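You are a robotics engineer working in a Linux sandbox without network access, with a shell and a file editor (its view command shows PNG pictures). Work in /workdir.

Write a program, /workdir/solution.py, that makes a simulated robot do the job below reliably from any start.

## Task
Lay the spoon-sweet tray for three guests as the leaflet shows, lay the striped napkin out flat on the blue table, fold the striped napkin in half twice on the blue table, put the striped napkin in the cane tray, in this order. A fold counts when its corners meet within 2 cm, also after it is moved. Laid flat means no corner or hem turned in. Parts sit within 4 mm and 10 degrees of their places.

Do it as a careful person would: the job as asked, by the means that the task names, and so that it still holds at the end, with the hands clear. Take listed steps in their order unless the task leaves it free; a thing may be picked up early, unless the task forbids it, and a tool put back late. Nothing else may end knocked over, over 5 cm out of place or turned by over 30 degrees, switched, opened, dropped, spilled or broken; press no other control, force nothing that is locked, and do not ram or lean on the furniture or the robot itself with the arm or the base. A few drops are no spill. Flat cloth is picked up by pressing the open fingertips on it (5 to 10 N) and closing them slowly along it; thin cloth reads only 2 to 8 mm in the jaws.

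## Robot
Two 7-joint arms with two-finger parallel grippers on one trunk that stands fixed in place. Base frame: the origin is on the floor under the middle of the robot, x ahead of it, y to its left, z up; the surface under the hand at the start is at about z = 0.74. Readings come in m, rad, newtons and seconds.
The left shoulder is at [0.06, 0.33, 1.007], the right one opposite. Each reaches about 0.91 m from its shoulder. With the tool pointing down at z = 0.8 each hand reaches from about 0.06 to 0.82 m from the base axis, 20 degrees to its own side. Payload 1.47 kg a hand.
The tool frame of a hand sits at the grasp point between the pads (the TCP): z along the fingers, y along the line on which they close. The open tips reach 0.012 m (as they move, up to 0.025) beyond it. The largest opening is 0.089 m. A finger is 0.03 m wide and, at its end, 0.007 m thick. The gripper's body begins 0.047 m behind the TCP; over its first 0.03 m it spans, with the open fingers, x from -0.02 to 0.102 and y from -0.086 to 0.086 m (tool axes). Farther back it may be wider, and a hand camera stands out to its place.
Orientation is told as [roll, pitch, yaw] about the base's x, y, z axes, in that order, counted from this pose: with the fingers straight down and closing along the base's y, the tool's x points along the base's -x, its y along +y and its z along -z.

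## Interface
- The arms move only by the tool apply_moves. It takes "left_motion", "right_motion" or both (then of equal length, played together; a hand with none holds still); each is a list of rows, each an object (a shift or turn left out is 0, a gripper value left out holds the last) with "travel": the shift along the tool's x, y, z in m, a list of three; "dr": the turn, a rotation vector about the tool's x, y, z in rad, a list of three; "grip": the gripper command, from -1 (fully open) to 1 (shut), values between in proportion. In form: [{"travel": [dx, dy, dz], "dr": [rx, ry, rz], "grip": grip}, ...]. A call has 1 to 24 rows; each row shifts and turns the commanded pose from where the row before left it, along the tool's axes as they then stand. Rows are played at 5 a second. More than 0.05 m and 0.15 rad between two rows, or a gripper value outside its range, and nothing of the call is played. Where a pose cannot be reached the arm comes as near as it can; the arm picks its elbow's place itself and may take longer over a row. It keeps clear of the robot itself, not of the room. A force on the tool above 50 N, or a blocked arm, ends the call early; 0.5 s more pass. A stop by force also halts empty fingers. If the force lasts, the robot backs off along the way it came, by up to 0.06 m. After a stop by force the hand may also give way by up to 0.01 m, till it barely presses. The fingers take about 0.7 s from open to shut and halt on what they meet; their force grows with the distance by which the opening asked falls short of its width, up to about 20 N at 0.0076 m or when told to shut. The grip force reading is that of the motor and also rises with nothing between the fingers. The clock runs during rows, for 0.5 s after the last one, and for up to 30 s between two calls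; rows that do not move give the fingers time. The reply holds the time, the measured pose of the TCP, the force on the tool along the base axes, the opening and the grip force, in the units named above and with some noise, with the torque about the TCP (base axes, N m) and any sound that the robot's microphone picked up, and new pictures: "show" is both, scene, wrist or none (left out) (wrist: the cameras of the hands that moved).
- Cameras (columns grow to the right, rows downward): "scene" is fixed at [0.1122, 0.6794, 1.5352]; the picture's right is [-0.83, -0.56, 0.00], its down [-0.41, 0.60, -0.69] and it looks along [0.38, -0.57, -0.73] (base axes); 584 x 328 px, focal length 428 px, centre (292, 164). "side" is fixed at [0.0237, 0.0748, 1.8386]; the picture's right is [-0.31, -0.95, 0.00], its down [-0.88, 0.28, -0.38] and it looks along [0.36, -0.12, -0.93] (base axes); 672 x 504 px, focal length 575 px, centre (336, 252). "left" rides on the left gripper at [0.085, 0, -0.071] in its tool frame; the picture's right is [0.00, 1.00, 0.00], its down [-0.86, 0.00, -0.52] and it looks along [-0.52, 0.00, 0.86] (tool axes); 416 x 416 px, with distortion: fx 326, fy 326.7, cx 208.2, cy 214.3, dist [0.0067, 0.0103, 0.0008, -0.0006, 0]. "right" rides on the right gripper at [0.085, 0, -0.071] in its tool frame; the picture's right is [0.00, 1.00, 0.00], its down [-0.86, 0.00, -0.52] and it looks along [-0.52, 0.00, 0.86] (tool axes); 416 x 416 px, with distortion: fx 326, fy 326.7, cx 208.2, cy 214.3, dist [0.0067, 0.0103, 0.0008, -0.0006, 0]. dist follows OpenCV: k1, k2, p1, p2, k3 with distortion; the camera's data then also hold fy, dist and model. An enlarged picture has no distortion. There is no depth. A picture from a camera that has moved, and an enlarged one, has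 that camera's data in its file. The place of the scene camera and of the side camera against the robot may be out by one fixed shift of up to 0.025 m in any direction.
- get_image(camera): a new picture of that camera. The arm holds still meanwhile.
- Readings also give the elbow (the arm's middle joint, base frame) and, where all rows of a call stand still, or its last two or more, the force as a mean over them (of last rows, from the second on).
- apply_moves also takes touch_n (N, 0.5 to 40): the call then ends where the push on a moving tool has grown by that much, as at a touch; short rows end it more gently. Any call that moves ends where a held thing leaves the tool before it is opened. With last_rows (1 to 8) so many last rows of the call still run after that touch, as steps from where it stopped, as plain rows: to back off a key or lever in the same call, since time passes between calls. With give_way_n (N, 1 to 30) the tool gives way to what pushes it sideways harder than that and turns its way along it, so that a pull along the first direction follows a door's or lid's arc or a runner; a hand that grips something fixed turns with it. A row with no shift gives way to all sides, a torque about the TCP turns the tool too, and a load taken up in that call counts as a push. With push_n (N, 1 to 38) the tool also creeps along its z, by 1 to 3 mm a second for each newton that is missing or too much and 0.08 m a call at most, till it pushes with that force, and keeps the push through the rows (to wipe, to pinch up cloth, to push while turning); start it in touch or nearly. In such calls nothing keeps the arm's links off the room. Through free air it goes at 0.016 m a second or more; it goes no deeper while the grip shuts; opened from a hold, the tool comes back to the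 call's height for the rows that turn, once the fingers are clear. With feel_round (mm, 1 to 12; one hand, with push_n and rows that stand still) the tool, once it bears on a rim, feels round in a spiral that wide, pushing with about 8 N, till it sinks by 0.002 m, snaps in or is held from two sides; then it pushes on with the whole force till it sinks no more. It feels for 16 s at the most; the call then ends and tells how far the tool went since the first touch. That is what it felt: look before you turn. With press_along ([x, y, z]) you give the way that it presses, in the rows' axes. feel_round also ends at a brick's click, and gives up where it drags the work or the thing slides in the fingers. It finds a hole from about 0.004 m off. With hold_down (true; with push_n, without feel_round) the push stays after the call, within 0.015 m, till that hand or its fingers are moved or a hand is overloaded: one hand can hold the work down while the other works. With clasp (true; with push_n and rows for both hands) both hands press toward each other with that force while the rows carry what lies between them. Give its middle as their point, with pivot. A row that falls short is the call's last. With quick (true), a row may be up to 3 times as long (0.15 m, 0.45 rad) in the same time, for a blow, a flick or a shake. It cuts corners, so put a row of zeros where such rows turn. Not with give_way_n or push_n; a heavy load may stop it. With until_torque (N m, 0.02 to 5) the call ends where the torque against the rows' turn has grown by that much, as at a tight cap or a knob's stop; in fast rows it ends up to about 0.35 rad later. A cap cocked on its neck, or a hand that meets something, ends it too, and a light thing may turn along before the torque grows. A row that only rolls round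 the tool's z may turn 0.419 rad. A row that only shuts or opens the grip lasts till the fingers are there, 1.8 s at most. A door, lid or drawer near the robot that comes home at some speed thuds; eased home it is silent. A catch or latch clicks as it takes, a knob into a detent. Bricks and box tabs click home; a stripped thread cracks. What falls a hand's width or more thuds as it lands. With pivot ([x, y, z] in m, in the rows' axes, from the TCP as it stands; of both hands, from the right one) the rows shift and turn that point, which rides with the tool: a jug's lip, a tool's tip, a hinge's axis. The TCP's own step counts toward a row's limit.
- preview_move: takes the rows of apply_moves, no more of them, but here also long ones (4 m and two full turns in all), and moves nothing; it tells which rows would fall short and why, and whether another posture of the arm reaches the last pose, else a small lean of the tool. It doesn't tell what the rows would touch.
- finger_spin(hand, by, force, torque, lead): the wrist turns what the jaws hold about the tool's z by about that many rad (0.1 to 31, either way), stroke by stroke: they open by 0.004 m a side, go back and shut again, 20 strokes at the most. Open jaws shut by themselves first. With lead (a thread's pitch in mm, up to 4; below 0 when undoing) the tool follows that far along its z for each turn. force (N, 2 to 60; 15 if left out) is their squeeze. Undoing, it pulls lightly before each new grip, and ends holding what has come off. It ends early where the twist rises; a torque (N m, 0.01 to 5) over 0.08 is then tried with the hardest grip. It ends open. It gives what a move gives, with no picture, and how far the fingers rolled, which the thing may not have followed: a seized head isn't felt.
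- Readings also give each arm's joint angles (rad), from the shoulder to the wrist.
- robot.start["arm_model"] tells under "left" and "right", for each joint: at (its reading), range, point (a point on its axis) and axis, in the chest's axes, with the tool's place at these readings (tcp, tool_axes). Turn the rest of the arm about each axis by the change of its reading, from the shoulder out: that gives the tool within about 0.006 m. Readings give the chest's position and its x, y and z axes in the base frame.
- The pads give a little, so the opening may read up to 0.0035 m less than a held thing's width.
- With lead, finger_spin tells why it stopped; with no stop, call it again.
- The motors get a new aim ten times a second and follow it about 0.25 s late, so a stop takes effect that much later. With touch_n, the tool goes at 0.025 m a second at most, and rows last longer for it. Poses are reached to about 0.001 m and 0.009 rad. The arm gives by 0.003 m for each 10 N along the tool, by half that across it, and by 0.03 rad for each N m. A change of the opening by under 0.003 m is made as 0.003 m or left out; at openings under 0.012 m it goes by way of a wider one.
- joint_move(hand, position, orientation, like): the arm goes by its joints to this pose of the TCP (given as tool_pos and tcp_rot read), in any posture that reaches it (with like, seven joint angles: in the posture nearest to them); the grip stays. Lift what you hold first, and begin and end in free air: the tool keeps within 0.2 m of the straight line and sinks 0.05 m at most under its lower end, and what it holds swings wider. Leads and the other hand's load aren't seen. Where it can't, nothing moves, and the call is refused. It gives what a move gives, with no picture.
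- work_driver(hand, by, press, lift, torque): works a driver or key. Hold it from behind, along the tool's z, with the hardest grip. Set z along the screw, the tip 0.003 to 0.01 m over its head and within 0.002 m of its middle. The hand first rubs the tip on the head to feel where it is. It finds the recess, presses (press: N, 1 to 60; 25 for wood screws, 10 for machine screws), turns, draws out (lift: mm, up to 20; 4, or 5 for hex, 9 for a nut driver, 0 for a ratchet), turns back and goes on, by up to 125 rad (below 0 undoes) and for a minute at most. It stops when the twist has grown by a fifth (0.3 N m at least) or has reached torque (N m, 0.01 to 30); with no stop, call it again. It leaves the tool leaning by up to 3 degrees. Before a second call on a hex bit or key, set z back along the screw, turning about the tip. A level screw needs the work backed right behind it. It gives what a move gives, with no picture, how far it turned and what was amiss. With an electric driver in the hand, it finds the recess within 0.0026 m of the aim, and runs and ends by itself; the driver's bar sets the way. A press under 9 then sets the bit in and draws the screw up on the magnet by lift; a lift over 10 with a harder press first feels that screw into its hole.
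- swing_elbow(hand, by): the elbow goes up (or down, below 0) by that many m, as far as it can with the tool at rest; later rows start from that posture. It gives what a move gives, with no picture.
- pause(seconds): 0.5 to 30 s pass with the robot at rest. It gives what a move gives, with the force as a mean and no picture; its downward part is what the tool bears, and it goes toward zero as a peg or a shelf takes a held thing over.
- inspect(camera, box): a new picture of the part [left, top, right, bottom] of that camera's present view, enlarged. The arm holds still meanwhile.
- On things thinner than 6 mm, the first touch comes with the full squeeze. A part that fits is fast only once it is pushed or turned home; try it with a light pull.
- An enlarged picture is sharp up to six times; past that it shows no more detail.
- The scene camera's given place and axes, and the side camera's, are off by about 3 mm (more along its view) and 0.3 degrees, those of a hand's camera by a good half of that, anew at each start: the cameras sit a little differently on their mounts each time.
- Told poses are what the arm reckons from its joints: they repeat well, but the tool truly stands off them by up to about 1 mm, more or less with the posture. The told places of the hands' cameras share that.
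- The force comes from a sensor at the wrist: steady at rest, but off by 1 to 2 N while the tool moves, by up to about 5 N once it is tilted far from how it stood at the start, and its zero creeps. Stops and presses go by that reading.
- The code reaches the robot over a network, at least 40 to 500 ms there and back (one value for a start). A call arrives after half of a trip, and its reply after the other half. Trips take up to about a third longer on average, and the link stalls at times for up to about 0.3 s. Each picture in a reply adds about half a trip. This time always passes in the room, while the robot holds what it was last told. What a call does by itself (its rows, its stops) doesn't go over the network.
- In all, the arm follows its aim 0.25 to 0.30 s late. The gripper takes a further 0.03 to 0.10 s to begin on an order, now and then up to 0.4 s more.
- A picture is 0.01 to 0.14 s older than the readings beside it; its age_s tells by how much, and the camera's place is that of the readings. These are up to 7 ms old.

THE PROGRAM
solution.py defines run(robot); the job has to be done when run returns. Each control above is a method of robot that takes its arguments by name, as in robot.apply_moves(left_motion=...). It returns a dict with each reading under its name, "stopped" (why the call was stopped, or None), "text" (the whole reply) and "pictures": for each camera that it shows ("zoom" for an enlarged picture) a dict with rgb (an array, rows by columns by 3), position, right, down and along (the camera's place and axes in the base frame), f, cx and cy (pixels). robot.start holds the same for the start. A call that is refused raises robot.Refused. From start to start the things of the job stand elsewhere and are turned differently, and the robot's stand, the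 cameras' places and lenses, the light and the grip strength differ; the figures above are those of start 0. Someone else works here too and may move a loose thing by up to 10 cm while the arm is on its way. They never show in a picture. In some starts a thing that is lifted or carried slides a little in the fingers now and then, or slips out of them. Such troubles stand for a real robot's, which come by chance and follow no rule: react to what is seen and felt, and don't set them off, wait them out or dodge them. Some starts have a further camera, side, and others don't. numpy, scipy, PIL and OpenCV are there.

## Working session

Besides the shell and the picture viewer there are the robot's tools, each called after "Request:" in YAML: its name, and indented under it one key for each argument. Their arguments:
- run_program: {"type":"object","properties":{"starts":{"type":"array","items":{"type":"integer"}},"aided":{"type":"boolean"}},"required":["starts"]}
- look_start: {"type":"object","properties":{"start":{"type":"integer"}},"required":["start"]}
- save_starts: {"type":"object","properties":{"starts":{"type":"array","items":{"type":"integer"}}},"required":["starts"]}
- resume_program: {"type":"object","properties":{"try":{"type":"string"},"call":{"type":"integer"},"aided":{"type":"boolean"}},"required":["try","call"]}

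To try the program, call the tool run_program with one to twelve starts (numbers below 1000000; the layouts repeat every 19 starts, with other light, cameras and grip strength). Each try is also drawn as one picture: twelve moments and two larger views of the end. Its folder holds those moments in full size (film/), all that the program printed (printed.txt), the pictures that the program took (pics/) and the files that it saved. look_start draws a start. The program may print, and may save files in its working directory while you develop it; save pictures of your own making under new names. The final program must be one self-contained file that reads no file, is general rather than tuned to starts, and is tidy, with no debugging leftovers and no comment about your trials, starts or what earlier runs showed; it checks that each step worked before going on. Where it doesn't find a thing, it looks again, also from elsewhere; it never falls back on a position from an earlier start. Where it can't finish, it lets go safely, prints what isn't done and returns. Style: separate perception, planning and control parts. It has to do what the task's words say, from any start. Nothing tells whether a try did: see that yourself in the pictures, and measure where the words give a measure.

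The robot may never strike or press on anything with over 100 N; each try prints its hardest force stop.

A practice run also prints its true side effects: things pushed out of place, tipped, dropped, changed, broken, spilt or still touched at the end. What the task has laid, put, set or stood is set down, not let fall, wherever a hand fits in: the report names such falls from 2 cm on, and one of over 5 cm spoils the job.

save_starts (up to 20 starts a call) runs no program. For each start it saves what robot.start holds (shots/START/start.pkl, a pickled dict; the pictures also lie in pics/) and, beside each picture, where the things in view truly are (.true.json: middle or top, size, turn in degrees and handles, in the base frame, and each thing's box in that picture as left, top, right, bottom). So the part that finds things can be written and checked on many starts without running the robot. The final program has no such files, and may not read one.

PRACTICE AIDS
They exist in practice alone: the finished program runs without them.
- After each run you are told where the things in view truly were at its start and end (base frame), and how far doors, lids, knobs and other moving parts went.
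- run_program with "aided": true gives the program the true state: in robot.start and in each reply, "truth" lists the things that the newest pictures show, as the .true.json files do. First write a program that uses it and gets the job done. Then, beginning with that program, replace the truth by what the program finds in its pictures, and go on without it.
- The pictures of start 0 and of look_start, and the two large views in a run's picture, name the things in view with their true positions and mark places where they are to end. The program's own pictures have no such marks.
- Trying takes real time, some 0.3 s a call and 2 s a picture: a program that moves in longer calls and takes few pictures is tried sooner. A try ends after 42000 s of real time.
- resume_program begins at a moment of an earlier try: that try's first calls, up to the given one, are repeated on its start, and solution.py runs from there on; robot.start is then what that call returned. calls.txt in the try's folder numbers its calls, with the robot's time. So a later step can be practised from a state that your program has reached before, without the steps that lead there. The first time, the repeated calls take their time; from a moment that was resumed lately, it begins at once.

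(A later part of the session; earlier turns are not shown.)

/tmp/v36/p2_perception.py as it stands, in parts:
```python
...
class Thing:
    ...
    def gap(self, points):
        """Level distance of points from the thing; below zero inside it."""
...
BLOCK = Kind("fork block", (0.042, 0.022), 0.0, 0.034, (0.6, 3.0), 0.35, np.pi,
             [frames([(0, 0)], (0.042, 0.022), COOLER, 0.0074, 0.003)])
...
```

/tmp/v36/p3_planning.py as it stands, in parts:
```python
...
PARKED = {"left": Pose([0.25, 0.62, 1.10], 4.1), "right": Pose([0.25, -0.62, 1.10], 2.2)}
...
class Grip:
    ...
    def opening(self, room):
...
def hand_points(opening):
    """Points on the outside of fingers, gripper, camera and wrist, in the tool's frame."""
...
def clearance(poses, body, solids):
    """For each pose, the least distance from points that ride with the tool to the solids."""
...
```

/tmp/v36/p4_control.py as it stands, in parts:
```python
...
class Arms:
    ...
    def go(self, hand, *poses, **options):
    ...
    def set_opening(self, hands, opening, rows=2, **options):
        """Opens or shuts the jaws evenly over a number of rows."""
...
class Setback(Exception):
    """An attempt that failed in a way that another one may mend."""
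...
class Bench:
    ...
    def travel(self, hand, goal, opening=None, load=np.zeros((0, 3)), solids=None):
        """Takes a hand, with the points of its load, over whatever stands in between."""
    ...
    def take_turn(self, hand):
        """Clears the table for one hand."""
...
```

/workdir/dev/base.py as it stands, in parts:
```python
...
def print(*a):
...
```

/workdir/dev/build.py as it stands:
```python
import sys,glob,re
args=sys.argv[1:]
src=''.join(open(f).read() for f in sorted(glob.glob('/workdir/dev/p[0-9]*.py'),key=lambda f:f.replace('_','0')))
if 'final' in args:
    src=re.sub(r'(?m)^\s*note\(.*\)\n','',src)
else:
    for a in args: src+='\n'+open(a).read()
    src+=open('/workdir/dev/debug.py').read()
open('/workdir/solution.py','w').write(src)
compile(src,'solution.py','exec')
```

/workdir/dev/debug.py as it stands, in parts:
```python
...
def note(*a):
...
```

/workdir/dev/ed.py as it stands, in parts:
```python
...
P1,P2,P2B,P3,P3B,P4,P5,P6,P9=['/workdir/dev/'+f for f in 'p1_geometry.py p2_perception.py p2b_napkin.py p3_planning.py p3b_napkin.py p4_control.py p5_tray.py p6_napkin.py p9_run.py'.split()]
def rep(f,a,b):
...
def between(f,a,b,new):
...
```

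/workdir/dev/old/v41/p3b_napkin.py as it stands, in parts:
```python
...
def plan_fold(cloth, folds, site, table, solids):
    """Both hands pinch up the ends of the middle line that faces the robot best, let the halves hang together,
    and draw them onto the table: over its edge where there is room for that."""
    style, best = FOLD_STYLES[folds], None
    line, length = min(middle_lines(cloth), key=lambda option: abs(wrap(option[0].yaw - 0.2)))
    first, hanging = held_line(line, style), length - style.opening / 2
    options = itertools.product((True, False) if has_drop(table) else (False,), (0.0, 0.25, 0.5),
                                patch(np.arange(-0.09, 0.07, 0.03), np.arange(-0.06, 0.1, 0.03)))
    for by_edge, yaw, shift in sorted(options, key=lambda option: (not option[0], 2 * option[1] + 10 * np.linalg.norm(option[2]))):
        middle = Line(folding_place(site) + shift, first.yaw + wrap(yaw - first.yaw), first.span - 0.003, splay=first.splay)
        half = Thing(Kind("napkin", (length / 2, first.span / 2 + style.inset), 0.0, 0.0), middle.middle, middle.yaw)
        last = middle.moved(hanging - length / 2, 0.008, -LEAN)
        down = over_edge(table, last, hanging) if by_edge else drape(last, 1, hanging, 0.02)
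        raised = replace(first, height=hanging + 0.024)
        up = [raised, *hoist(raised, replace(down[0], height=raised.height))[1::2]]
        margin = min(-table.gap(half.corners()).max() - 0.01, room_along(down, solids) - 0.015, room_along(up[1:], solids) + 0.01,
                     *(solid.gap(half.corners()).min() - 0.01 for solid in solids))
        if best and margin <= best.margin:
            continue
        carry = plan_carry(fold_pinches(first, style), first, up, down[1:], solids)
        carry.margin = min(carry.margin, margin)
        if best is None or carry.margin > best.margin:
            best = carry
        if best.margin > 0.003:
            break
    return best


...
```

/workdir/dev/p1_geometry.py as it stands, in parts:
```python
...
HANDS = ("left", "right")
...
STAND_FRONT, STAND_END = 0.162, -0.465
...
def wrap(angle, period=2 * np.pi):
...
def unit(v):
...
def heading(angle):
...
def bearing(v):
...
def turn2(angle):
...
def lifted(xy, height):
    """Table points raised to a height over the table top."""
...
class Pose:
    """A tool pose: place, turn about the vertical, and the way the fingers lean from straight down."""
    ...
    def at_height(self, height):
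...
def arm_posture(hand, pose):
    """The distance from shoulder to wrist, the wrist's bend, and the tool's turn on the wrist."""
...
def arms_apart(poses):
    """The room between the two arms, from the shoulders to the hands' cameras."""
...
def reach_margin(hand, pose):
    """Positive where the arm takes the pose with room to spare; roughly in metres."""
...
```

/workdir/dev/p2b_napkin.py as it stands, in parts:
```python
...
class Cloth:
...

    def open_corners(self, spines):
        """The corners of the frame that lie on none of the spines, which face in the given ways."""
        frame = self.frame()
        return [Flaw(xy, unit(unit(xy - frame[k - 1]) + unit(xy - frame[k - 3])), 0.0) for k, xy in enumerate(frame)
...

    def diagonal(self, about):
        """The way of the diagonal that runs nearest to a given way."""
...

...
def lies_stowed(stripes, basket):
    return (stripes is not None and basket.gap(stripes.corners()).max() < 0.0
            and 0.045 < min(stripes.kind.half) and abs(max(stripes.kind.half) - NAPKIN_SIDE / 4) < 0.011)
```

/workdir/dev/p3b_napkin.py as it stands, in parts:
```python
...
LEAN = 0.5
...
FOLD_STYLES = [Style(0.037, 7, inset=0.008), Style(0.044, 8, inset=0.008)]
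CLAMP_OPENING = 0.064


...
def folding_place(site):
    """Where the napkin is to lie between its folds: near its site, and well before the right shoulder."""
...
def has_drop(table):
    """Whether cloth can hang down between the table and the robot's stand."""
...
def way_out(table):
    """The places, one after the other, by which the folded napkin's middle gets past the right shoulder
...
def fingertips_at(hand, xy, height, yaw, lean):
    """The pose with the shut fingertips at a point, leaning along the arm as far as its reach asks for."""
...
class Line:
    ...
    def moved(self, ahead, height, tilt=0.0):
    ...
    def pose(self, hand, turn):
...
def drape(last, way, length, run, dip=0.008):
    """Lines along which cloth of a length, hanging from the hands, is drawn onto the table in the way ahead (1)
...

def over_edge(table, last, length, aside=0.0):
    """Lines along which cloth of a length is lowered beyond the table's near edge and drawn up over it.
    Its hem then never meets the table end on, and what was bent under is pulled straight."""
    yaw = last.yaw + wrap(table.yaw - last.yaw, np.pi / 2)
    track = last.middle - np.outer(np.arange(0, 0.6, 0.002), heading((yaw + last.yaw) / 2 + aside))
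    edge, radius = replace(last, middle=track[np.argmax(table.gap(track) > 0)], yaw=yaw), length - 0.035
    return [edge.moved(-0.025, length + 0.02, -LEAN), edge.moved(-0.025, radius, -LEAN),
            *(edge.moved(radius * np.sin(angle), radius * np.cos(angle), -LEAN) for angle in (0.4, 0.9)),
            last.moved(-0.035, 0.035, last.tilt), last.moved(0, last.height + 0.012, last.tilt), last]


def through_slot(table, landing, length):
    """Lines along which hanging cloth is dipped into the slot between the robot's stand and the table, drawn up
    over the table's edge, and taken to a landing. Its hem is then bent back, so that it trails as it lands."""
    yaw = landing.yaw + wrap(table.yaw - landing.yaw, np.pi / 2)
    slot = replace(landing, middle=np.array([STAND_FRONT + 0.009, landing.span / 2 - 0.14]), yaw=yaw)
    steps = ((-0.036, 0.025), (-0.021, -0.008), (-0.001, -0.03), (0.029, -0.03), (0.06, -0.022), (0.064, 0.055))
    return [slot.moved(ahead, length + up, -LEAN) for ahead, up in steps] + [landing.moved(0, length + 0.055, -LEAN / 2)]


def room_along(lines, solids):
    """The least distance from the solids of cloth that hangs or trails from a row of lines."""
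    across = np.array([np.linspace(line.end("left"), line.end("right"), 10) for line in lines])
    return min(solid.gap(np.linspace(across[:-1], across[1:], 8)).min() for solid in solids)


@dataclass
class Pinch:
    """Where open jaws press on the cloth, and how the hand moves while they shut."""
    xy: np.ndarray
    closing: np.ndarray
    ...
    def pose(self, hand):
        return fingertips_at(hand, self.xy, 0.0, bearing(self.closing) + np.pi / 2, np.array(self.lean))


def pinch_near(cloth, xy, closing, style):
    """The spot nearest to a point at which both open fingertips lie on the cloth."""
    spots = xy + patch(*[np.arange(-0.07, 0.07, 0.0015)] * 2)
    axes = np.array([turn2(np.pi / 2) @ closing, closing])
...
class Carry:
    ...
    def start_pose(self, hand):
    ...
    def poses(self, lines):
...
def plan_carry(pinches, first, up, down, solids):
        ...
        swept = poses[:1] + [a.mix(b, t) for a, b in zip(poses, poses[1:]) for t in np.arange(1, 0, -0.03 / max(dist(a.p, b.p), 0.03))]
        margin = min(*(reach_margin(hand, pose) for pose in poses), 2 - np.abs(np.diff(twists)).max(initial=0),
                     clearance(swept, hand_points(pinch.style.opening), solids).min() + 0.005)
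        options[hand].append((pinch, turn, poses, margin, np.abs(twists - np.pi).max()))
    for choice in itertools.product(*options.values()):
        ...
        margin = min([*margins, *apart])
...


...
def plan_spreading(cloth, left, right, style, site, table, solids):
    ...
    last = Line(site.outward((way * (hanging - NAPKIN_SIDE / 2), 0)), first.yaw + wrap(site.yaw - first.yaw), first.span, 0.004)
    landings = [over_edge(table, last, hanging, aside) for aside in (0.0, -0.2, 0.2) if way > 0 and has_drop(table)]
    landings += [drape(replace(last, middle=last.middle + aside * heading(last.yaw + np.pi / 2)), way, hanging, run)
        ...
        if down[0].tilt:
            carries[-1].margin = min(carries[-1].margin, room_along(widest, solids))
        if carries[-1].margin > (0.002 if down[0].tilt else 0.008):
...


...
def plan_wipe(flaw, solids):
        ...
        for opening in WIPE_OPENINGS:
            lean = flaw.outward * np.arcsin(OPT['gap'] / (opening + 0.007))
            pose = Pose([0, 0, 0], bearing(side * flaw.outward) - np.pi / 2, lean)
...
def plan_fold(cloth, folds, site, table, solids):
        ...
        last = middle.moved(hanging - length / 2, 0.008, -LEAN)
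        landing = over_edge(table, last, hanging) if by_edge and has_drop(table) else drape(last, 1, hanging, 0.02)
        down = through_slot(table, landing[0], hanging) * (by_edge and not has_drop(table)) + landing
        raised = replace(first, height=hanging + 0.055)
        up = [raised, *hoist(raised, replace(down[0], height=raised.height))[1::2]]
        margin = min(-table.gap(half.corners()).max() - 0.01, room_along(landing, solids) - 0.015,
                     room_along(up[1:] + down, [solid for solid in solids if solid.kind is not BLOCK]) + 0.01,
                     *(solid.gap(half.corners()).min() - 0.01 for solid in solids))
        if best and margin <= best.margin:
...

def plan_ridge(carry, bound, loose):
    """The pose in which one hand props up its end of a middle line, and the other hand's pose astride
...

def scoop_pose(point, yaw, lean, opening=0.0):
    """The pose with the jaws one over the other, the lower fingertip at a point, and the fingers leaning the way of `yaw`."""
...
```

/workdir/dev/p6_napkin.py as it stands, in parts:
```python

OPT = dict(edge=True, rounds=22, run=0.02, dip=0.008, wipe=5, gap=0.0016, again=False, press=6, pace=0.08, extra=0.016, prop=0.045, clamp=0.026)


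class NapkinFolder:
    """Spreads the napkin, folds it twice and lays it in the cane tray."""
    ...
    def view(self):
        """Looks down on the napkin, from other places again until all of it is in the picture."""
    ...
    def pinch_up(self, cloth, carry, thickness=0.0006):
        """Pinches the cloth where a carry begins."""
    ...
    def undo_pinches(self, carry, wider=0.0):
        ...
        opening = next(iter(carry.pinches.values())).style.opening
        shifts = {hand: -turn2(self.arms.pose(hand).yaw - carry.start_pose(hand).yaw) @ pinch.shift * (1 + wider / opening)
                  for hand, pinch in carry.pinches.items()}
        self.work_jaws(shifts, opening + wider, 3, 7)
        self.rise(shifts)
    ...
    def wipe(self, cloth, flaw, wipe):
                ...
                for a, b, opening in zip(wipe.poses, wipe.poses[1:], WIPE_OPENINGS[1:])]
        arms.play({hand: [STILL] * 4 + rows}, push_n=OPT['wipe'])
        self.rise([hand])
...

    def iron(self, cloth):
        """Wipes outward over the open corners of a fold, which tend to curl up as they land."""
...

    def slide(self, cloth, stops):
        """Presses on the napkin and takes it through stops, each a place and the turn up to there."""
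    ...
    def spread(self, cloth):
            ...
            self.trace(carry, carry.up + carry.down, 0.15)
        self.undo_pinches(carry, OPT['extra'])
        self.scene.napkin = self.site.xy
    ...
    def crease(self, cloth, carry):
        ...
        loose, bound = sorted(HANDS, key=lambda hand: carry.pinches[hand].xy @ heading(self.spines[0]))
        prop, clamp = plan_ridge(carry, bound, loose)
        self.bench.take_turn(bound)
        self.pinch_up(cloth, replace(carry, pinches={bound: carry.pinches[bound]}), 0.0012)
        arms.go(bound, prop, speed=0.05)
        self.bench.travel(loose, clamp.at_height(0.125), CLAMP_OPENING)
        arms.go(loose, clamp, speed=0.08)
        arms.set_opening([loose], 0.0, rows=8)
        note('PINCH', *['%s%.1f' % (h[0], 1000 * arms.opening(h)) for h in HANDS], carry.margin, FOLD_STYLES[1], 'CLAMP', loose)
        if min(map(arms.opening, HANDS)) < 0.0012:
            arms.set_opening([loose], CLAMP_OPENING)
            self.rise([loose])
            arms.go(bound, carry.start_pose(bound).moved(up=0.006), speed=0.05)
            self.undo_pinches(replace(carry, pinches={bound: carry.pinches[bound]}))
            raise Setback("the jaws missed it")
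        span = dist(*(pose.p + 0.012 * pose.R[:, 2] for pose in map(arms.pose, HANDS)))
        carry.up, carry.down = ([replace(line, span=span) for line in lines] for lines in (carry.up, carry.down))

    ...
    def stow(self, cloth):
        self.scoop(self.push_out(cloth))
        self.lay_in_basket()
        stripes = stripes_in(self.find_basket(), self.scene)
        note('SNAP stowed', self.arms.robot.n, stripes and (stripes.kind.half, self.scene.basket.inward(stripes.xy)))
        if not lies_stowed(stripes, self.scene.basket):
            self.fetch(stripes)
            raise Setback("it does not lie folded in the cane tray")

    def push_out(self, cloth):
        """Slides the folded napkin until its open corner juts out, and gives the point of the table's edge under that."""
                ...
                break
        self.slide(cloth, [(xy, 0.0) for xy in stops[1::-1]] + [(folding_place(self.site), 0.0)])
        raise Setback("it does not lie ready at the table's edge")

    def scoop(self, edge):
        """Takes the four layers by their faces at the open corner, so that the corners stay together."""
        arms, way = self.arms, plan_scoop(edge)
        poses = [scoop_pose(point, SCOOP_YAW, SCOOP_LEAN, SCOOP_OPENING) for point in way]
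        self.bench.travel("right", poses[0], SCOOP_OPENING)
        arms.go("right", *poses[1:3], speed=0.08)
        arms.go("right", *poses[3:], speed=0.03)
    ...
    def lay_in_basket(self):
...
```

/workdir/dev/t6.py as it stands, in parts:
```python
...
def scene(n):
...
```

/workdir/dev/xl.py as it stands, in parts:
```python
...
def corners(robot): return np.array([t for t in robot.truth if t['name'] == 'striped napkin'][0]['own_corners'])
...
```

```bash
cd /workdir/dev; cat > e1.py <<'EOF'
from ed import *
between(P3B,'def over_edge(','def room_along(','''def over_edge(table, last, length, aside=0.0):
    """Lines along which cloth of a length is lowered beyond the table's near edge and drawn up over it.
    Its hem then never meets the table end on, and what was bent under is pulled straight.
    Where only a slot is left between the table and the robot's stand, the hem is dipped into that."""
    yaw = last.yaw + wrap(table.yaw - last.yaw, np.pi / 2)
    track = last.middle - np.outer(np.arange(0, 0.6, 0.002), heading((yaw + last.yaw) / 2 + aside))
    edge, radius = replace(last, middle=track[np.argmax(table.gap(track) > 0)], yaw=yaw), length - 0.035
    if has_drop(table):
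        entry, steps = edge, ((-0.025, 0.02), (-0.025, -0.035))
    else:
        entry = replace(edge, middle=np.array([STAND_FRONT + 0.009, last.span / 2 - 0.14]))
        steps = ((-0.036, 0.025), (-0.021, -0.008), (-0.001, -0.03), (0.035, -0.04))
    return [*(entry.moved(ahead, length + up, -LEAN) for ahead, up in steps),
            *(edge.moved(radius * np.sin(angle), radius * np.cos(angle), -LEAN) for angle in (0.4, 0.9)),
            last.moved(-0.035, 0.035, last.tilt), last.moved(0, last.height + 0.012, last.tilt), last]


''')
rep(P3B,'''    return min(solid.gap(np.linspace(across[:-1], across[1:], 8)).min() for solid in solids)
''','''    return min(solid.gap(np.linspace(across[:-1], across[1:], 8)).min() for solid in solids)


def room_to_land(lines, solids):
    """The room that cloth has on the last stretch of its way, and before that, where it may brush the fork block."""
    return min(room_along(lines[-5:], solids), room_along(lines, [solid for solid in solids if solid.kind is not BLOCK]) + 0.025)
''')
rep(P3B,'''        landing = over_edge(table, last, hanging) if by_edge and has_drop(table) else drape(last, 1, hanging, 0.02)
        down = through_slot(table, landing[0], hanging) * (by_edge and not has_drop(table)) + landing
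''','''        down = over_edge(table, last, hanging) if by_edge else drape(last, 1, hanging, 0.02)
''')
rep(P3B,'''        margin = min(-table.gap(half.corners()).max() - 0.01, room_along(landing, solids) - 0.015,
                     room_along(up[1:] + down, [solid for solid in solids if solid.kind is not BLOCK]) + 0.01,
''','''        margin = min(-table.gap(half.corners()).max() - 0.01, room_to_land(up[1:] + down, solids) - 0.015,
''')
rep(P3B,"if way > 0 and has_drop(table)]","if way > 0]")
rep(P3B,"room_along(widest, solids))","room_to_land(widest, solids))")
rep(P3B,'''        margin = min(*(reach_margin(hand, pose) for pose in poses), 2 - np.abs(np.diff(twists)).max(initial=0),
                     clearance(swept, hand_points(pinch.style.opening), solids).min() + 0.005)
''','''        swept.append(poses[0].moved(pinch.shift))
        opened = poses[-1].moved(pinch.shift_to_open(hand, poses[-1], WIDER_TO_SPREAD))
        margin = min(*(reach_margin(hand, pose) for pose in poses), 2 - np.abs(np.diff(twists)).max(initial=0),
                     clearance(swept, hand_points(pinch.style.opening), solids).min() + 0.005,
                     clearance([opened], hand_points(pinch.style.opening + WIDER_TO_SPREAD), solids)[0] + 0.003)
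''')
rep(P3B,'''        return fingertips_at(hand, self.xy, 0.0, bearing(self.closing) + np.pi / 2, np.array(self.lean))
''','''        return fingertips_at(hand, self.xy, 0.0, bearing(self.closing) + np.pi / 2, np.array(self.lean))

    def shift_to_open(self, hand, pose, wider):
        """How the hand moves from a pose while the jaws open again, wider than they were at first."""
        return -turn2(pose.yaw - self.pose(hand).yaw) @ self.shift * (1 + wider / self.style.opening)
''')
rep(P3B,"CLAMP_OPENING = 0.064\n","CLAMP_OPENING, WIDER_TO_SPREAD = 0.064, 0.016\n")
rep(P3B,"np.arcsin(OPT['gap'] / (opening + 0.007))","np.arcsin(0.0016 / (opening + 0.007))")
between(P3B,'def plan_ridge(','def scoop_pose(','''def plan_ridge(carry, bound, loose, deeper):
    """The pose in which one hand props up its end of a middle line, and the other hand's pose astride
    the far end of the ridge that this raises."""
    start, end = carry.pinches[bound], carry.pinches[loose]
    way = unit(end.xy - start.xy)
    return (replace(start, lean=0.4 * way).pose(bound).moved(up=0.045 + 1.5 * deeper),
            replace(end, xy=end.xy - 0.012 * way, lean=-0.12 * way).pose(loose).moved(up=0.026 - deeper))


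''')
# control
between(P6,"OPT = dict(","class NapkinFolder:","OPT = dict(rounds=110, again=False)\n\n\n")
rep(P6,'''        shifts = {hand: -turn2(self.arms.pose(hand).yaw - carry.start_pose(hand).yaw) @ pinch.shift * (1 + wider / opening)
                  for hand, pinch in carry.pinches.items()}
''','''        shifts = {hand: pinch.shift_to_open(hand, self.arms.pose(hand), wider) for hand, pinch in carry.pinches.items()}
''')
rep(P6,"push_n=OPT['wipe']","push_n=5")
rep(P6,"OPT['extra']","WIDER_TO_SPREAD")
between(P6,"    def iron(","    def slide(","")
between(P2B,"    def open_corners(","    def diagonal(","")
between(P6,"        prop, clamp = plan_ridge(","        if min(map(arms.opening, HANDS)) < 0.0012:",'''        self.bench.take_turn(bound)
        self.pinch_up(cloth, replace(carry, pinches={bound: carry.pinches[bound]}), 0.0012)
        for deeper in (0.0, 0.008, 0.004):
            prop, clamp = plan_ridge(carry, bound, loose, deeper)
            if deeper:
                arms.set_opening([loose], CLAMP_OPENING, rows=4)
            arms.go(bound, prop, speed=0.05)
            if not deeper:
                self.bench.travel(loose, clamp.at_height(0.125), CLAMP_OPENING)
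            arms.go(loose, clamp, speed=0.08)
            arms.set_opening([loose], 0.0, rows=8)
            note('PINCH', *['%s%.1f' % (h[0], 1000 * arms.opening(h)) for h in HANDS], carry.margin, FOLD_STYLES[1], 'CLAMP', loose)
            if FOUR_LAYERS[0] < arms.opening(loose) < FOUR_LAYERS[1]:
                break
''')
rep(P3B,"CLAMP_OPENING, WIDER_TO_SPREAD = 0.064, 0.016\n","CLAMP_OPENING, WIDER_TO_SPREAD = 0.064, 0.016\nFOUR_LAYERS = (0.00235, 0.006)\n")
rep(P2B,"and 0.045 < min(stripes.kind.half)","and 0.028 < min(stripes.kind.half)")
rep(P6,'''        self.scoop(self.push_out(cloth))
        self.lay_in_basket()
''','''        try:
            self.scoop(self.push_out(cloth))
        except Setback:
            self.pull_back()
            raise
        self.lay_in_basket()
''')
rep(P6,'''        self.slide(cloth, [(xy, 0.0) for xy in stops[1::-1]] + [(folding_place(self.site), 0.0)])
        raise Setback("it does not lie ready at the table's edge")
''','''        raise Setback("it does not lie ready at the table's edge")

    def pull_back(self):
        """Slides the napkin from the table's edge back to where it was folded."""
        cloth, stops = self.view(), way_out(self.scene.table)
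        if cloth.centre[1] < stops[0][1] - 0.05:
            self.slide(cloth, [(xy, 0.0) for xy in (*(stop for stop in stops[1::-1] if stop[1] > cloth.centre[1]), folding_place(self.site))])
''')
EOF
python3 e1.py; sed -i 's/{7: .edge., 12: .slot.}/{7: "edge", 9: "slot"}/; s/if len(carry.down) == 12: _trace(self, carry, carry.down\[:7\], speed); _truth(self, .K.); _trace(self, carry, carry.down\[7:\], speed)/if 0: pass/' xl.py; grep -n 'slot\|if 0' xl.py; python3 build.py; time OMP_NUM_THREADS=1 python3 t51.py
```

```text
32:        note('LANDING', {7: "edge", 9: "slot"}.get(len(carry.down), 'table'))
34:        if 0: pass
0 e0.23 sh [ 0.07 -0.11] rim 42 lane 122 | F1 7 y0.00 m25 turn l24 room118 | F2 7 y0.00 m15 | out r13 view 107 scoop 66 look 65 h0.30 stow 48 y1.4
1 e0.33 sh [ 0.02 -0.09] rim 52 lane 124 | F1 7 y0.00 m10 turn r21 room126 | F2 7 y0.00 m10 | out r19 view 92 scoop 61 look 67 h0.30 stow 46 y0.7
2 e0.28 sh [ 0.08 -0.09] rim 43 lane 116 | F1 7 y-0.00 m12 turn r25 room128 | F2 7 y0.00 m9 | out r15 view 99 scoop 71 look 66 h0.30 stow 83 y1.1
3 e0.28 sh [ 0.07 -0.05] rim 51 lane 118 | F1 7 y-0.00 m10 turn r28 room94 | F2 7 y0.00 m10 | out r15 view 99 scoop 71 look 65 h0.30 stow 7 y1.8
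4 e0.33 sh [ 0.07 -0.05] rim 37 lane 117 | F1 7 y0.00 m10 turn r21 room112 | F2 7 y0.00 m10 | out r19 view 92 scoop 61 look 69 h0.30 stow 19 y1.4
5 e0.18 sh [ 0.17 -0.17] rim 26 lane 118 | F1 9 y0.00 m25 turn l24 room120 | F2 9 y0.00 m15 | out r13 view 116 scoop 63 look 65 h0.30 stow 84 y1.2
6 e0.33 sh [ 0.04 -0.02] rim 45 lane 117 | F1 7 y0.00 m6 turn r24 room103 | F2 7 y-0.00 m4 | out r19 view 92 scoop 61 look 68 h0.30 stow 51 y1.2
7 e0.33 sh [ 0.11 -0.06] rim 38 lane 119 | F1 7 y0.00 m15 turn r21 room110 | F2 7 y0.00 m7 | out r19 view 92 scoop 61 look 67 h0.30 stow 28 y0.4
8 e0.33 sh [ 0.17 -0.11] rim 41 lane 125 | F1 7 y0.00 m10 turn r28 room101 | F2 7 y0.00 m10 | out r19 view 92 scoop 61 look 66 h0.30 stow 40 y0.6
9 e0.18 sh [ 0.05 -0.12] rim 42 lane 137 | F1 9 y0.00 m18 turn r19 room129 | F2 9 y0.00 m9 | out r13 view 116 scoop 63 look 65 h0.30 stow 50 y1.4
10 e0.18 sh [ 0.16 -0.2 ] rim 25 lane 117 | F1 9 y0.00 m25 turn l24 room110 | F2 9 y0.00 m15 | out r13 view 116 scoop 63 look 65 h0.30 stow 73 y0.7
11 e0.18 sh [ 0.09 -0.12] rim 33 lane 116 | F1 9 y0.00 m14 turn r18 room67 | F2 9 y0.00 m18 | out r13 view 116 scoop 63 look 65 h0.30 stow 84 y1.0
12 e0.28 sh [ 0.18 -0.15] rim 35 lane 124 | F1 7 y0.00 m17 turn r20 room125 | F2 7 y0.00 m16 | out r15 view 99 scoop 71 look 65 h0.30 stow 69 y1.0
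13 e0.18 sh [ 0.1  -0.15] rim 38 lane 180 | F1 9 y0.00 m17 turn r14 room37 | F2 9 y0.00 m5 | out r13 view 116 scoop 63 look 65 h0.30 stow 39 y0.2
14 e0.18 sh [ 0.21 -0.18] rim 25 lane 119 | F1 9 y0.00 m10 turn r28 room122 | F2 9 y0.00 m10 | out r13 view 116 scoop 63 look 65 h0.30 stow 46 y0.7
15 e0.33 sh [ 0.03 -0.19] rim 42 lane 118 | F1 7 y0.25 m8 turn r28 room82 | F2 7 y0.00 m13 | out r19 view 92 scoop 61 look 70 h0.30 stow 35 y0.9
16 e0.28 sh [ 0.09 -0.09] rim 44 lane 116 | F1 7 y0.00 m17 turn r20 room93 | F2 7 y0.00 m16 | out r15 view 99 scoop 71 look 66 h0.30 stow 88 y1.3
17 e0.18 sh [ 0.1  -0.16] rim 35 lane 130 | F1 9 y0.00 m5 turn r21 room98 | F2 9 y0.00 m18 | out r13 view 116 scoop 63 look 65 h0.30 stow 59 y0.5
18 e0.28 sh [-0.   -0.08] rim 41 lane 126 | F1 7 y0.00 m18 turn r19 room68 | F2 7 y0.00 m8 | out r15 view 99 scoop 71 look 67 h0.30 stow 28 y1.3
real	0m57.438s
user	0m48.520s
sys	0m8.306s
```

```bash
cd /workdir/dev; cat t62.py; cat lib.py | head -60; cat t67.py; python3 t62.py '04[5]*' | head -50
```

```text
# fork yaw in the block and in the rack (truth), per start
import sys,re; sys.path.insert(0,'/workdir/dev')
from lib import *
for d in sorted(glob.glob('/workdir/runs/'+sys.argv[1])):
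    F=sorted(glob.glob(d+'/c*.pkl'),key=lambda f:int(re.findall(r'c(\d+)',f)[-1])); blk={}; rack={}; tray=block=None
    for f in F:
        p=pickle.load(open(f,'rb')); T=p['truth'] or []
        for t in T:
            if t['name']=='serving tray': tray=t
            if t['name']=='fork block': block=t
        for t in T:
            if t['name']=='sweet fork' and tray and block:
                c=np.array(t['centre']); tr=Thing(TRAY,np.array(tray['centre'][:2]),np.radians(tray['yaw'])); b=Thing(BLOCK,np.array(block['centre'][:2]),np.radians(block['yaw']))
                if b.gap(c)<0 and c[2]<0.803: blk[round(b.inward(c)[0]/0.024)]=(round(wrap(t['yaw']-block['yaw'],180)),t['tilt'])
                elif tr.gap(c)<0 and c[2]<0.812: rack[round((tr.inward(c)-RACK_AT)[0]/0.024)]=(round(wrap(t['yaw']-tray['yaw'],180)),t['tilt'],np.round((tr.inward(c)-RACK_AT)[1]*1000))
    L=open(d+'/log.txt').read()
    print(d[-3:],'block',[blk.get(k) for k in (-1,0,1)],'rack',[rack.get(k) for k in (-1,0,1)],'probes',[int(x) for x in re.findall(r'DOWN fork (\d+).*\n(?:  #.*\n)*RACKED',L)])
import glob,pickle,sys,os
_src=''.join(open(f).read() for f in sorted(glob.glob('/workdir/dev/p[0-9]*.py'),key=lambda f:f.replace('_','0')))
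def note(*a): print(*a)
exec(compile(_src,'src','exec'))
np.set_printoptions(precision=4,suppress=True,linewidth=200)
def load(f,mount=np.zeros(6)):
    p=pickle.load(open(f,'rb')); h=p['camera']
    class R: start=p['readings']
    A=Arms(R); v=View(p,h,A.pose(h),A.opening(h),mount); v.file=f; v.truth=p['truth']; return v
def views(d,mount=np.zeros(6)): return [load(f,mount) for f in sorted(glob.glob(f'/workdir/runs/{d}/c*.pkl'))]
def known(V,name):
    o={}
    for v in V:
        for t in v.truth or []:
            if t['name']==name and 'centre' in t: o[tuple(t['centre'])]=t
    return list(o.values())
def montage(T,cols,out='/workdir/v/a.png'):
    T=list(T)
    while len(T)%cols: T.append(T[0]*0)
    cv2.imwrite(out,np.vstack([np.hstack(T[i:i+cols]) for i in range(0,len(T),cols)])[...,::-1])
def plane(v,o,a,b,ha,hb,res,step=0.01,grid=0.3):
    S,T=np.meshgrid(np.arange(-ha,ha,res),np.arange(hb,-hb,-res))
    uv=v.project(np.array(o)+S[...,None]*np.array(a)+T[...,None]*np.array(b)).astype(np.float32)
    im=cv2.remap(v.picture['rgb'],uv,None,cv2.INTER_CUBIC); ov=im.copy()
    for k in range(-40,41):
        u=int(round((k*step+ha)/res)); w=int(round((hb-k*step)/res)); col=(255,0,0) if k==0 else (255,255,0) if k%5==0 else (255,255,255)
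        cv2.line(ov,(u,0),(u,5000),col,1); cv2.line(ov,(0,w),(5000,w),col,1)
    return cv2.addWeighted(im,1-grid,ov,grid,0)
def overlay(v,things,scale=1.0,label=''):
    im=v.picture['rgb'].copy(); im[v.clear==0]=(im[v.clear==0]*0.6+(0,0,60)).astype(np.uint8); im=cv2.resize(im,None,fx=scale,fy=scale,interpolation=cv2.INTER_CUBIC if scale>=1 else cv2.INTER_AREA)
    for t in things:
        (pts,nrm,h,rays),n=sight_edges(v,t,0.002); r=misfit(v,(pts,nrm,h,rays),t)
        for e in t.kind.edges:
            P=t.outward(e.points); N=e.normals@turn2(t.yaw).T; H=t.lift+e.height
            for u in v.project(lifted(P,H)): cv2.circle(im,tuple(((u+0.5)*scale).astype(int).tolist()),1,(255,0,0),-1)
        for u,a in zip(v.project(lifted(t.outward(pts),h+t.lift)),r): cv2.circle(im,tuple(((u+0.5)*scale).astype(int).tolist()),1,(0,255,0) if abs(a)<1.5 else (255,255,0),-1)
    cv2.putText(im,v.file.split('/')[-1][:-4]+' '+label,(4,14),0,0.45,(255,255,0),1)
    return im
def refreshes(d,pat='*'):
    out=[]
    for f in sorted(glob.glob(f'/workdir/runs/{d}/f[0-9]*_{pat}.pk')):
        r=pickle.load(open(f,'rb')); v=load(f'/workdir/runs/{d}/c{r["n"]:03d}.pkl'); v.eye,v.axes=r['eye'],r['axes']
        m=copy.copy(v); m.clear=np.unpackbits(r['clear'])[:416*416].reshape(416,416); r['v'],r['m']=v,m; r['chain']=v.picture['chain']; out.append(r)
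    return out
KINDS={k.name:k for k in (TRAY,JAR,GLASS,DISH,BLOCK,BASKET)}
# surveys after slips -> cache of (views, truth)
import sys,re; sys.path.insert(0,'/workdir/dev')
from lib import *
import lib
def surveys(d):
    out=[]; cur=[]
    for l in open('/workdir/runs/'+d+'/log.txt'):
        m=re.match(r'  #(\d+) pic \w+ look<survey',l)
        if m: cur.append(int(m[1]))
        if l.startswith('survey') and cur: out.append(cur[:11]); cur=[]
    return out
CASES={'015_start141':1,'031_start165':1,'031_start165 ':-1,'031_start167':1,'031_start168':1,'031_start170':1,'032_start180':1,'034_start203':1,'045_start240':-1}
def case(d,k):
    d=d.strip(); V=[load('/workdir/runs/%s/c%03d.pkl'%(d,n)) for n in surveys(d)[k]]; S=Scene()
    tr=lambda name:known(V,name)
    t=tr('serving tray')[0]; tray=Thing(TRAY,np.array(t['centre'][:2]),np.radians(t['yaw'])); S.tray=tray
    for kind,name in ((JAR,'fig sweet jar'),(GLASS,'guest glass'),(DISH,'sweet dish')):
        for p in POCKETS[kind.name]:
            if any(dist(x['centre'][:2],tray.outward(p))<0.005 and x['tilt']<5 for x in tr(name)): S.seated.append((kind,p))
    S.survey(V); lying=[x for n in ('fig sweet jar','guest glass','sweet dish','sweet fork') for x in tr(n) if x['tilt']>12]
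    return V,S,lying
if __name__=='__main__':
    for d,k in CASES.items():
        V,S,lying=case(d,k); print(d,len(surveys(d.strip())),len(S.seated),[t.kind.name for t in S.loose],[(x['name'],x['centre'],x['yaw'],x['tilt']) for x in lying])
232 block [(0, 3), (0, 3), (0, 3)] rack [(0, 0, np.float64(-1.0)), (0, 6, np.float64(4.0)), (0, 8, np.float64(3.0))] probes [0, 1, 0]
233 block [(0, 3), (0, 3), (0, 3)] rack [(0, 4, np.float64(-4.0)), (-1, 0, np.float64(-2.0)), (-1, 0, np.float64(-1.0))] probes [1, 0, 0]
234 block [(0, 3), (0, 3), (0, 3)] rack [(0, 0, np.float64(0.0)), (0, 0, np.float64(1.0)), (0, 3, np.float64(-2.0))] probes [5, 0, 0]
237 block [(0, 3), (0, 3), (0, 3)] rack [(0, 0, np.float64(-0.0)), (0, 6, np.float64(3.0)), (0, 0, np.float64(-0.0))] probes [0, 4, 0]
239 block [(0, 3), (0, 3), (0, 3)] rack [(0, 1, np.float64(-1.0)), (0, 0, np.float64(-2.0)), (-1, 0, np.float64(-1.0))] probes [2, 5, 0]
240 block [(0, 3), (0, 3), (0, 3)] rack [None, None, None] probes []
241 block [(0, 3), (0, 3), (0, 3)] rack [(0, 6, np.float64(-4.0)), (0, 3, np.float64(2.0)), (-1, 0, np.float64(1.0))] probes [1, 0, 0]
243 block [(0, 3), (0, 3), (0, 3)] rack [(0, 0, np.float64(-1.0)), (0, 0, np.float64(0.0)), (0, 0, np.float64(-0.0))] probes [2, 0, 0]
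246 block [(0, 3), (5, 0), (0, 3)] rack [(-1, 0, np.float64(0.0)), (-1, 7, np.float64(-4.0)), None] probes [2, 0, 0]
247 block [(0, 3), (0, 3), (0, 3)] rack [(0, 2, np.float64(3.0)), (0, 0, np.float64(0.0)), (0, 0, np.float64(0.0))] probes [5, 0, 0]
248 block [(0, 3), (0, 3), (0, 3)] rack [(0, 6, np.float64(4.0)), (-1, 0, np.float64(-2.0)), (0, 6, np.float64(-4.0))] probes [0, 4, 0]
250 block [(0, 3), (0, 3), (0, 3)] rack [(0, 0, np.float64(0.0)), (0, 0, np.float64(0.0)), (0, 0, np.float64(-0.0))] probes [1, 1, 1]
```

```bash
cd /workdir/dev; cat > t72.py <<'EOF'
from lib import *
import re
for p in [(0.223,0.261,.169), (0.2245,.2915,.114), (0.224,.301,.097), (0.225,.319,.074)]:
    P=Pose(lifted(p[:2],p[2]),3.0,(-0.2,0)); print(p,np.round(arm_posture('right',P),3),reach_margin('right',P),arms_apart({**PARKED,'right':P}))
# all 'short' outcomes in recent runs
for f in sorted(glob.glob('/workdir/runs/0[3-6]*/log.txt')):
    for l in open(f):
        if 'reach' in l and l.startswith('  #'):
            m=re.search(r'#(\d+) \S+ (\S+) ([LR]) P\((\S+) (\S+) h(\S+) y(\S+) l(\S+),(\S+)\)',l)
            if not m: continue
            h={'L':'left','R':'right'}[m[3]]; v=[float(x) for x in m.groups()[3:]]; P=Pose(lifted(v[:2],v[2]),v[3],v[4:])
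            print(f[14:26],m[1],m[2][:34],m[3],np.round(v,2),'reach %.3f apart %.3f'%(reach_margin(h,P),arms_apart({**PARKED,h:P})),l[-62:-1])
EOF
python3 t72.py > /tmp/o.txt; wc -l /tmp/o.txt; head -4 /tmp/o.txt; tail -n +5 /tmp/o.txt | grep -v 'trace\|stretch' | cut -c1-190 | tail -50
```

```text
681 /tmp/o.txt
(0.223, 0.261, 0.169) [0.572 1.238 1.838] 0.06569353998190564 0.032148694194786165
(0.2245, 0.2915, 0.114) [0.589 1.186 1.835] 0.048681906003228526 0.03046590608456151
(0.224, 0.301, 0.097) [0.596 1.176 1.832] 0.042426199501134576 0.03195633866322801
(0.225, 0.319, 0.074) [0.61  1.189 1.823] 0.027717298527994316 0.031744720924283855
054_start260 501 raise_elbow<survey<seat_part R [ 0.25 -0.62  0.36  2.21 -0.    0.  ] reach 0.130 apart 0.430 ht hand out of reach, approached as far as the arm can: row 1
054_start260 513 raise_elbow<survey<seat_part L [ 0.37  0.32  0.37  3.12  0.36 -0.01] reach 0.101 apart 0.430 ft hand out of reach, approached as far as the arm can: row 1
054_start260 564 raise_elbow<survey<seat_part L [ 0.37  0.32  0.37  3.11  0.36 -0.01] reach 0.101 apart 0.430 ft hand out of reach, approached as far as the arm can: row 1
054_start260 604 raise_elbow<survey<seat_part R [ 0.25 -0.62  0.36  2.2  -0.   -0.  ] reach 0.130 apart 0.430 ht hand out of reach, approached as far as the arm can: row 1
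054_start260 616 raise_elbow<survey<seat_part L [ 0.37  0.32  0.37  3.11  0.36 -0.01] reach 0.102 apart 0.430 ft hand out of reach, approached as far as the arm can: row 1
054_start260 656 raise_elbow<survey<seat_part R [ 0.25 -0.62  0.36  2.2   0.    0.  ] reach 0.129 apart 0.430 ht hand out of reach, approached as far as the arm can: row 1
054_start260 745 touch_down<work_jaws<pinch_up R [ 0.24 -0.24  0.03  1.88  0.   -0.  ] reach -0.035 apart 0.429 rm would meet the robot's body; short by 0.004 m and 0.0 rad)
054_start260 1176 rise<undo_pinches<spread L [ 0.23 -0.26  0.07  2.09 -0.01  0.  ] reach 0.071 apart 0.018 e arm would meet the other arm; short by 0.004 m and 0.0 rad)
054_start260 1177 travel<park<take_turn L [ 0.23 -0.26  0.07  2.09 -0.01  0.01] reach 0.072 apart 0.017 he arm would meet the other arm; short by 0.03 m and 0.0 rad)
054_start260 1196 rise<undo_pinches<spread L [ 0.22 -0.26  0.08  2.07  0.01  0.  ] reach 0.071 apart 0.006 e arm would meet the other arm; short by 0.023 m and 0.0 rad)
054_start260 1197 travel<park<take_turn L [ 0.22 -0.26  0.08  2.07  0.01  0.  ] reach 0.071 apart 0.006 e arm would meet the other arm; short by 0.039 m and 0.0 rad)
054_start260 1198 raise_elbow<travel<park L [ 0.22 -0.26  0.08  2.07  0.01  0.  ] reach 0.071 apart 0.006 ft hand out of reach, approached as far as the arm can: row 1
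054_start260 1203 travel<come_over<pinch_up L [ 0.26 -0.22  0.17  2.04  0.   -0.  ] reach 0.087 apart 0.065  arm would meet the other arm; short by 0.031 m and 0.07 rad)
054_start260 1204 raise_elbow<travel<come_over L [ 0.26 -0.22  0.17  2.04  0.   -0.  ] reach 0.087 apart 0.065 ft hand out of reach, approached as far as the arm can: row 1
054_start260 1205 travel<come_over<pinch_up L [ 0.26 -0.22  0.17  2.03  0.   -0.  ] reach 0.088 apart 0.062  arm would meet the other arm; short by 0.026 m and 0.07 rad)
054_start260 1217 rise<undo_pinches<spread L [ 0.23 -0.26  0.08  2.03 -0.    0.01] reach 0.076 apart 0.012 he arm would meet the other arm; short by 0.01 m and 0.0 rad)
054_start260 1218 travel<park<take_turn L [ 0.23 -0.26  0.08  2.03 -0.    0.01] reach 0.076 apart 0.012 he arm would meet the other arm; short by 0.04 m and 0.0 rad)
054_start262 4 raise_elbow<survey L [ 0.37  0.32  0.37  3.11  0.36 -0.01] reach 0.101 apart 0.430 ft hand out of reach, approached as far as the arm can: row 1
054_start262 20 raise_elbow<survey R [ 0.37 -0.45  0.37  2.79  0.34 -0.13] reach 0.097 apart 0.430 ht hand out of reach, approached as far as the arm can: row 1
054_start262 285 raise_elbow<survey<put L [ 0.37  0.32  0.37  3.11  0.36 -0.01] reach 0.101 apart 0.430 ft hand out of reach, approached as far as the arm can: row 1
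054_start262 301 raise_elbow<survey<put R [ 0.37 -0.45  0.37  2.78  0.34 -0.13] reach 0.097 apart 0.430 ht hand out of reach, approached as far as the arm can: row 1
061_start221 49 scoop R [ 0.24 -0.09  0.03  4.41  0.86 -0.26] reach 0.078 apart 0.199 rm would meet the robot's body; short by 0.016 m and 0.0 rad)
063_start264 19 raise_elbow<survey R [ 0.37 -0.45  0.37  2.78  0.34 -0.12] reach 0.097 apart 0.430 ht hand out of reach, approached as far as the arm can: row 1
063_start264 281 release<fold<_fold L [ 0.5  -0.11  0.1   1.57 -0.49  0.  ] reach -0.009 apart 0.347 its end (1 is at the shoulder); short by 0.018 m and 0.0 rad)
063_start267 4 raise_elbow<survey L [ 0.37  0.32  0.37  3.12  0.36 -0.01] reach 0.101 apart 0.430 ft hand out of reach, approached as far as the arm can: row 1
063_start267 189 release<fold<_fold L [ 0.53 -0.09  0.1   4.71 -0.5  -0.06] reach -0.010 apart 0.362 its end (1 is at the shoulder); short by 0.019 m and 0.0 rad)
063_start267 191 travel<park<take_turn L [ 0.53 -0.09  0.13  4.71 -0.49 -0.07] reach -0.010 apart 0.366 its end (1 is at the shoulder); short by 0.013 m and 0.0 rad)
063_start267 333 travel<park<take_turn L [ 0.53 -0.09  0.14  4.71 -0.49 -0.07] reach -0.010 apart 0.367  its end (1 is at the shoulder); short by 0.01 m and 0.0 rad)
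063_start267 456 release<fold<_fold L [ 0.56 -0.06  0.12  1.82 -0.48 -0.13] reach -0.010 apart 0.379 its end (1 is at the shoulder); short by 0.019 m and 0.0 rad)
063_start269 4 raise_elbow<survey L [ 0.37  0.32  0.37  3.11  0.36 -0.01] reach 0.101 apart 0.430 ft hand out of reach, approached as far as the arm can: row 1
063_start270 19 raise_elbow<survey R [ 0.37 -0.45  0.37  2.78  0.33 -0.13] reach 0.098 apart 0.430 ht hand out of reach, approached as far as the arm can: row 1
063_start270 384 travel<come_over<pinch_up L [ 0.44 -0.21  0.17  3.08 -0.    0.  ] reach 0.033 apart 0.229 arm would meet the other arm; short by 0.012 m and 0.017 rad)
063_start270 385 raise_elbow<travel<come_over L [ 0.44 -0.21  0.18  3.08 -0.    0.  ] reach 0.033 apart 0.229 ft hand out of reach, approached as far as the arm can: row 1
063_start270 386 travel<come_over<pinch_up L [ 0.44 -0.21  0.18  3.08 -0.    0.  ] reach 0.033 apart 0.229 arm would meet the other arm; short by 0.026 m and 0.035 rad)
063_start270 388 come_over<pinch_up<spread L [ 0.44 -0.21  0.18  3.08 -0.    0.  ] reach 0.033 apart 0.229 arm would meet the other arm; short by 0.024 m and 0.017 rad)
063_start270 397 travel<park<take_turn L [ 0.44 -0.21  0.15  3.08 -0.   -0.  ] reach 0.040 apart 0.225 e arm would meet the other arm; short by 0.017 m and 0.0 rad)
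063_start272 19 raise_elbow<survey R [ 0.37 -0.45  0.37  2.78  0.34 -0.13] reach 0.097 apart 0.430 ht hand out of reach, approached as far as the arm can: row 1
063_start275 4 raise_elbow<survey L [ 0.37  0.32  0.37  3.11  0.36 -0.01] reach 0.101 apart 0.430 ft hand out of reach, approached as far as the arm can: row 1
063_start275 20 raise_elbow<survey R [ 0.37 -0.45  0.37  2.78  0.34 -0.13] reach 0.097 apart 0.430 ht hand out of reach, approached as far as the arm can: row 1
063_start275 225 travel<park<take_turn L [ 0.46 -0.15  0.14  4.7  -0.49 -0.06] reach 0.005 apart 0.311 s end (1 is at the shoulder); short by 0.016 m and 0.017 rad)
063_start275 226 travel<park<take_turn L [ 0.46 -0.15  0.14  4.7  -0.49 -0.06] reach 0.006 apart 0.311 s end (1 is at the shoulder); short by 0.042 m and 0.035 rad)
063_start276 4 raise_elbow<survey L [ 0.37  0.32  0.37  3.11  0.36 -0.01] reach 0.101 apart 0.430 ft hand out of reach, approached as far as the arm can: row 1
063_start276 29 raise_elbow<survey L [ 0.25  0.62  0.36  4.11  0.   -0.  ] reach 0.130 apart 0.430 ft hand out of reach, approached as far as the arm can: row 1
063_start276 45 raise_elbow<survey R [ 0.25 -0.62  0.36  2.2  -0.   -0.  ] reach 0.130 apart 0.430 ht hand out of reach, approached as far as the arm can: row 1
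063_start276 467 raise_elbow<survey<view R [ 0.25 -0.62  0.36  2.2   0.    0.  ] reach 0.130 apart 0.430 ht hand out of reach, approached as far as the arm can: row 1
063_start278 187 raise_elbow<survey<view L [ 0.37  0.32  0.37  3.11  0.36 -0.01] reach 0.101 apart 0.430 ft hand out of reach, approached as far as the arm can: row 1
063_start278 203 raise_elbow<survey<view R [ 0.37 -0.45  0.37  2.78  0.33 -0.13] reach 0.097 apart 0.430 ht hand out of reach, approached as far as the arm can: row 1
063_start279 19 raise_elbow<survey R [ 0.37 -0.45  0.37  2.78  0.34 -0.13] reach 0.096 apart 0.430 ht hand out of reach, approached as far as the arm can: row 1
063_start279 83 travel<park<take_turn L [ 0.25 -0.26  0.15  2.01 -0.01  0.  ] reach 0.072 apart 0.040 e arm would meet the other arm; short by 0.012 m and 0.0 rad)
064_start271 19 raise_elbow<survey<restore R [ 0.37 -0.45  0.37  2.78  0.34 -0.13] reach 0.097 apart 0.430 ht hand out of reach, approached as far as the arm can: row 1
```

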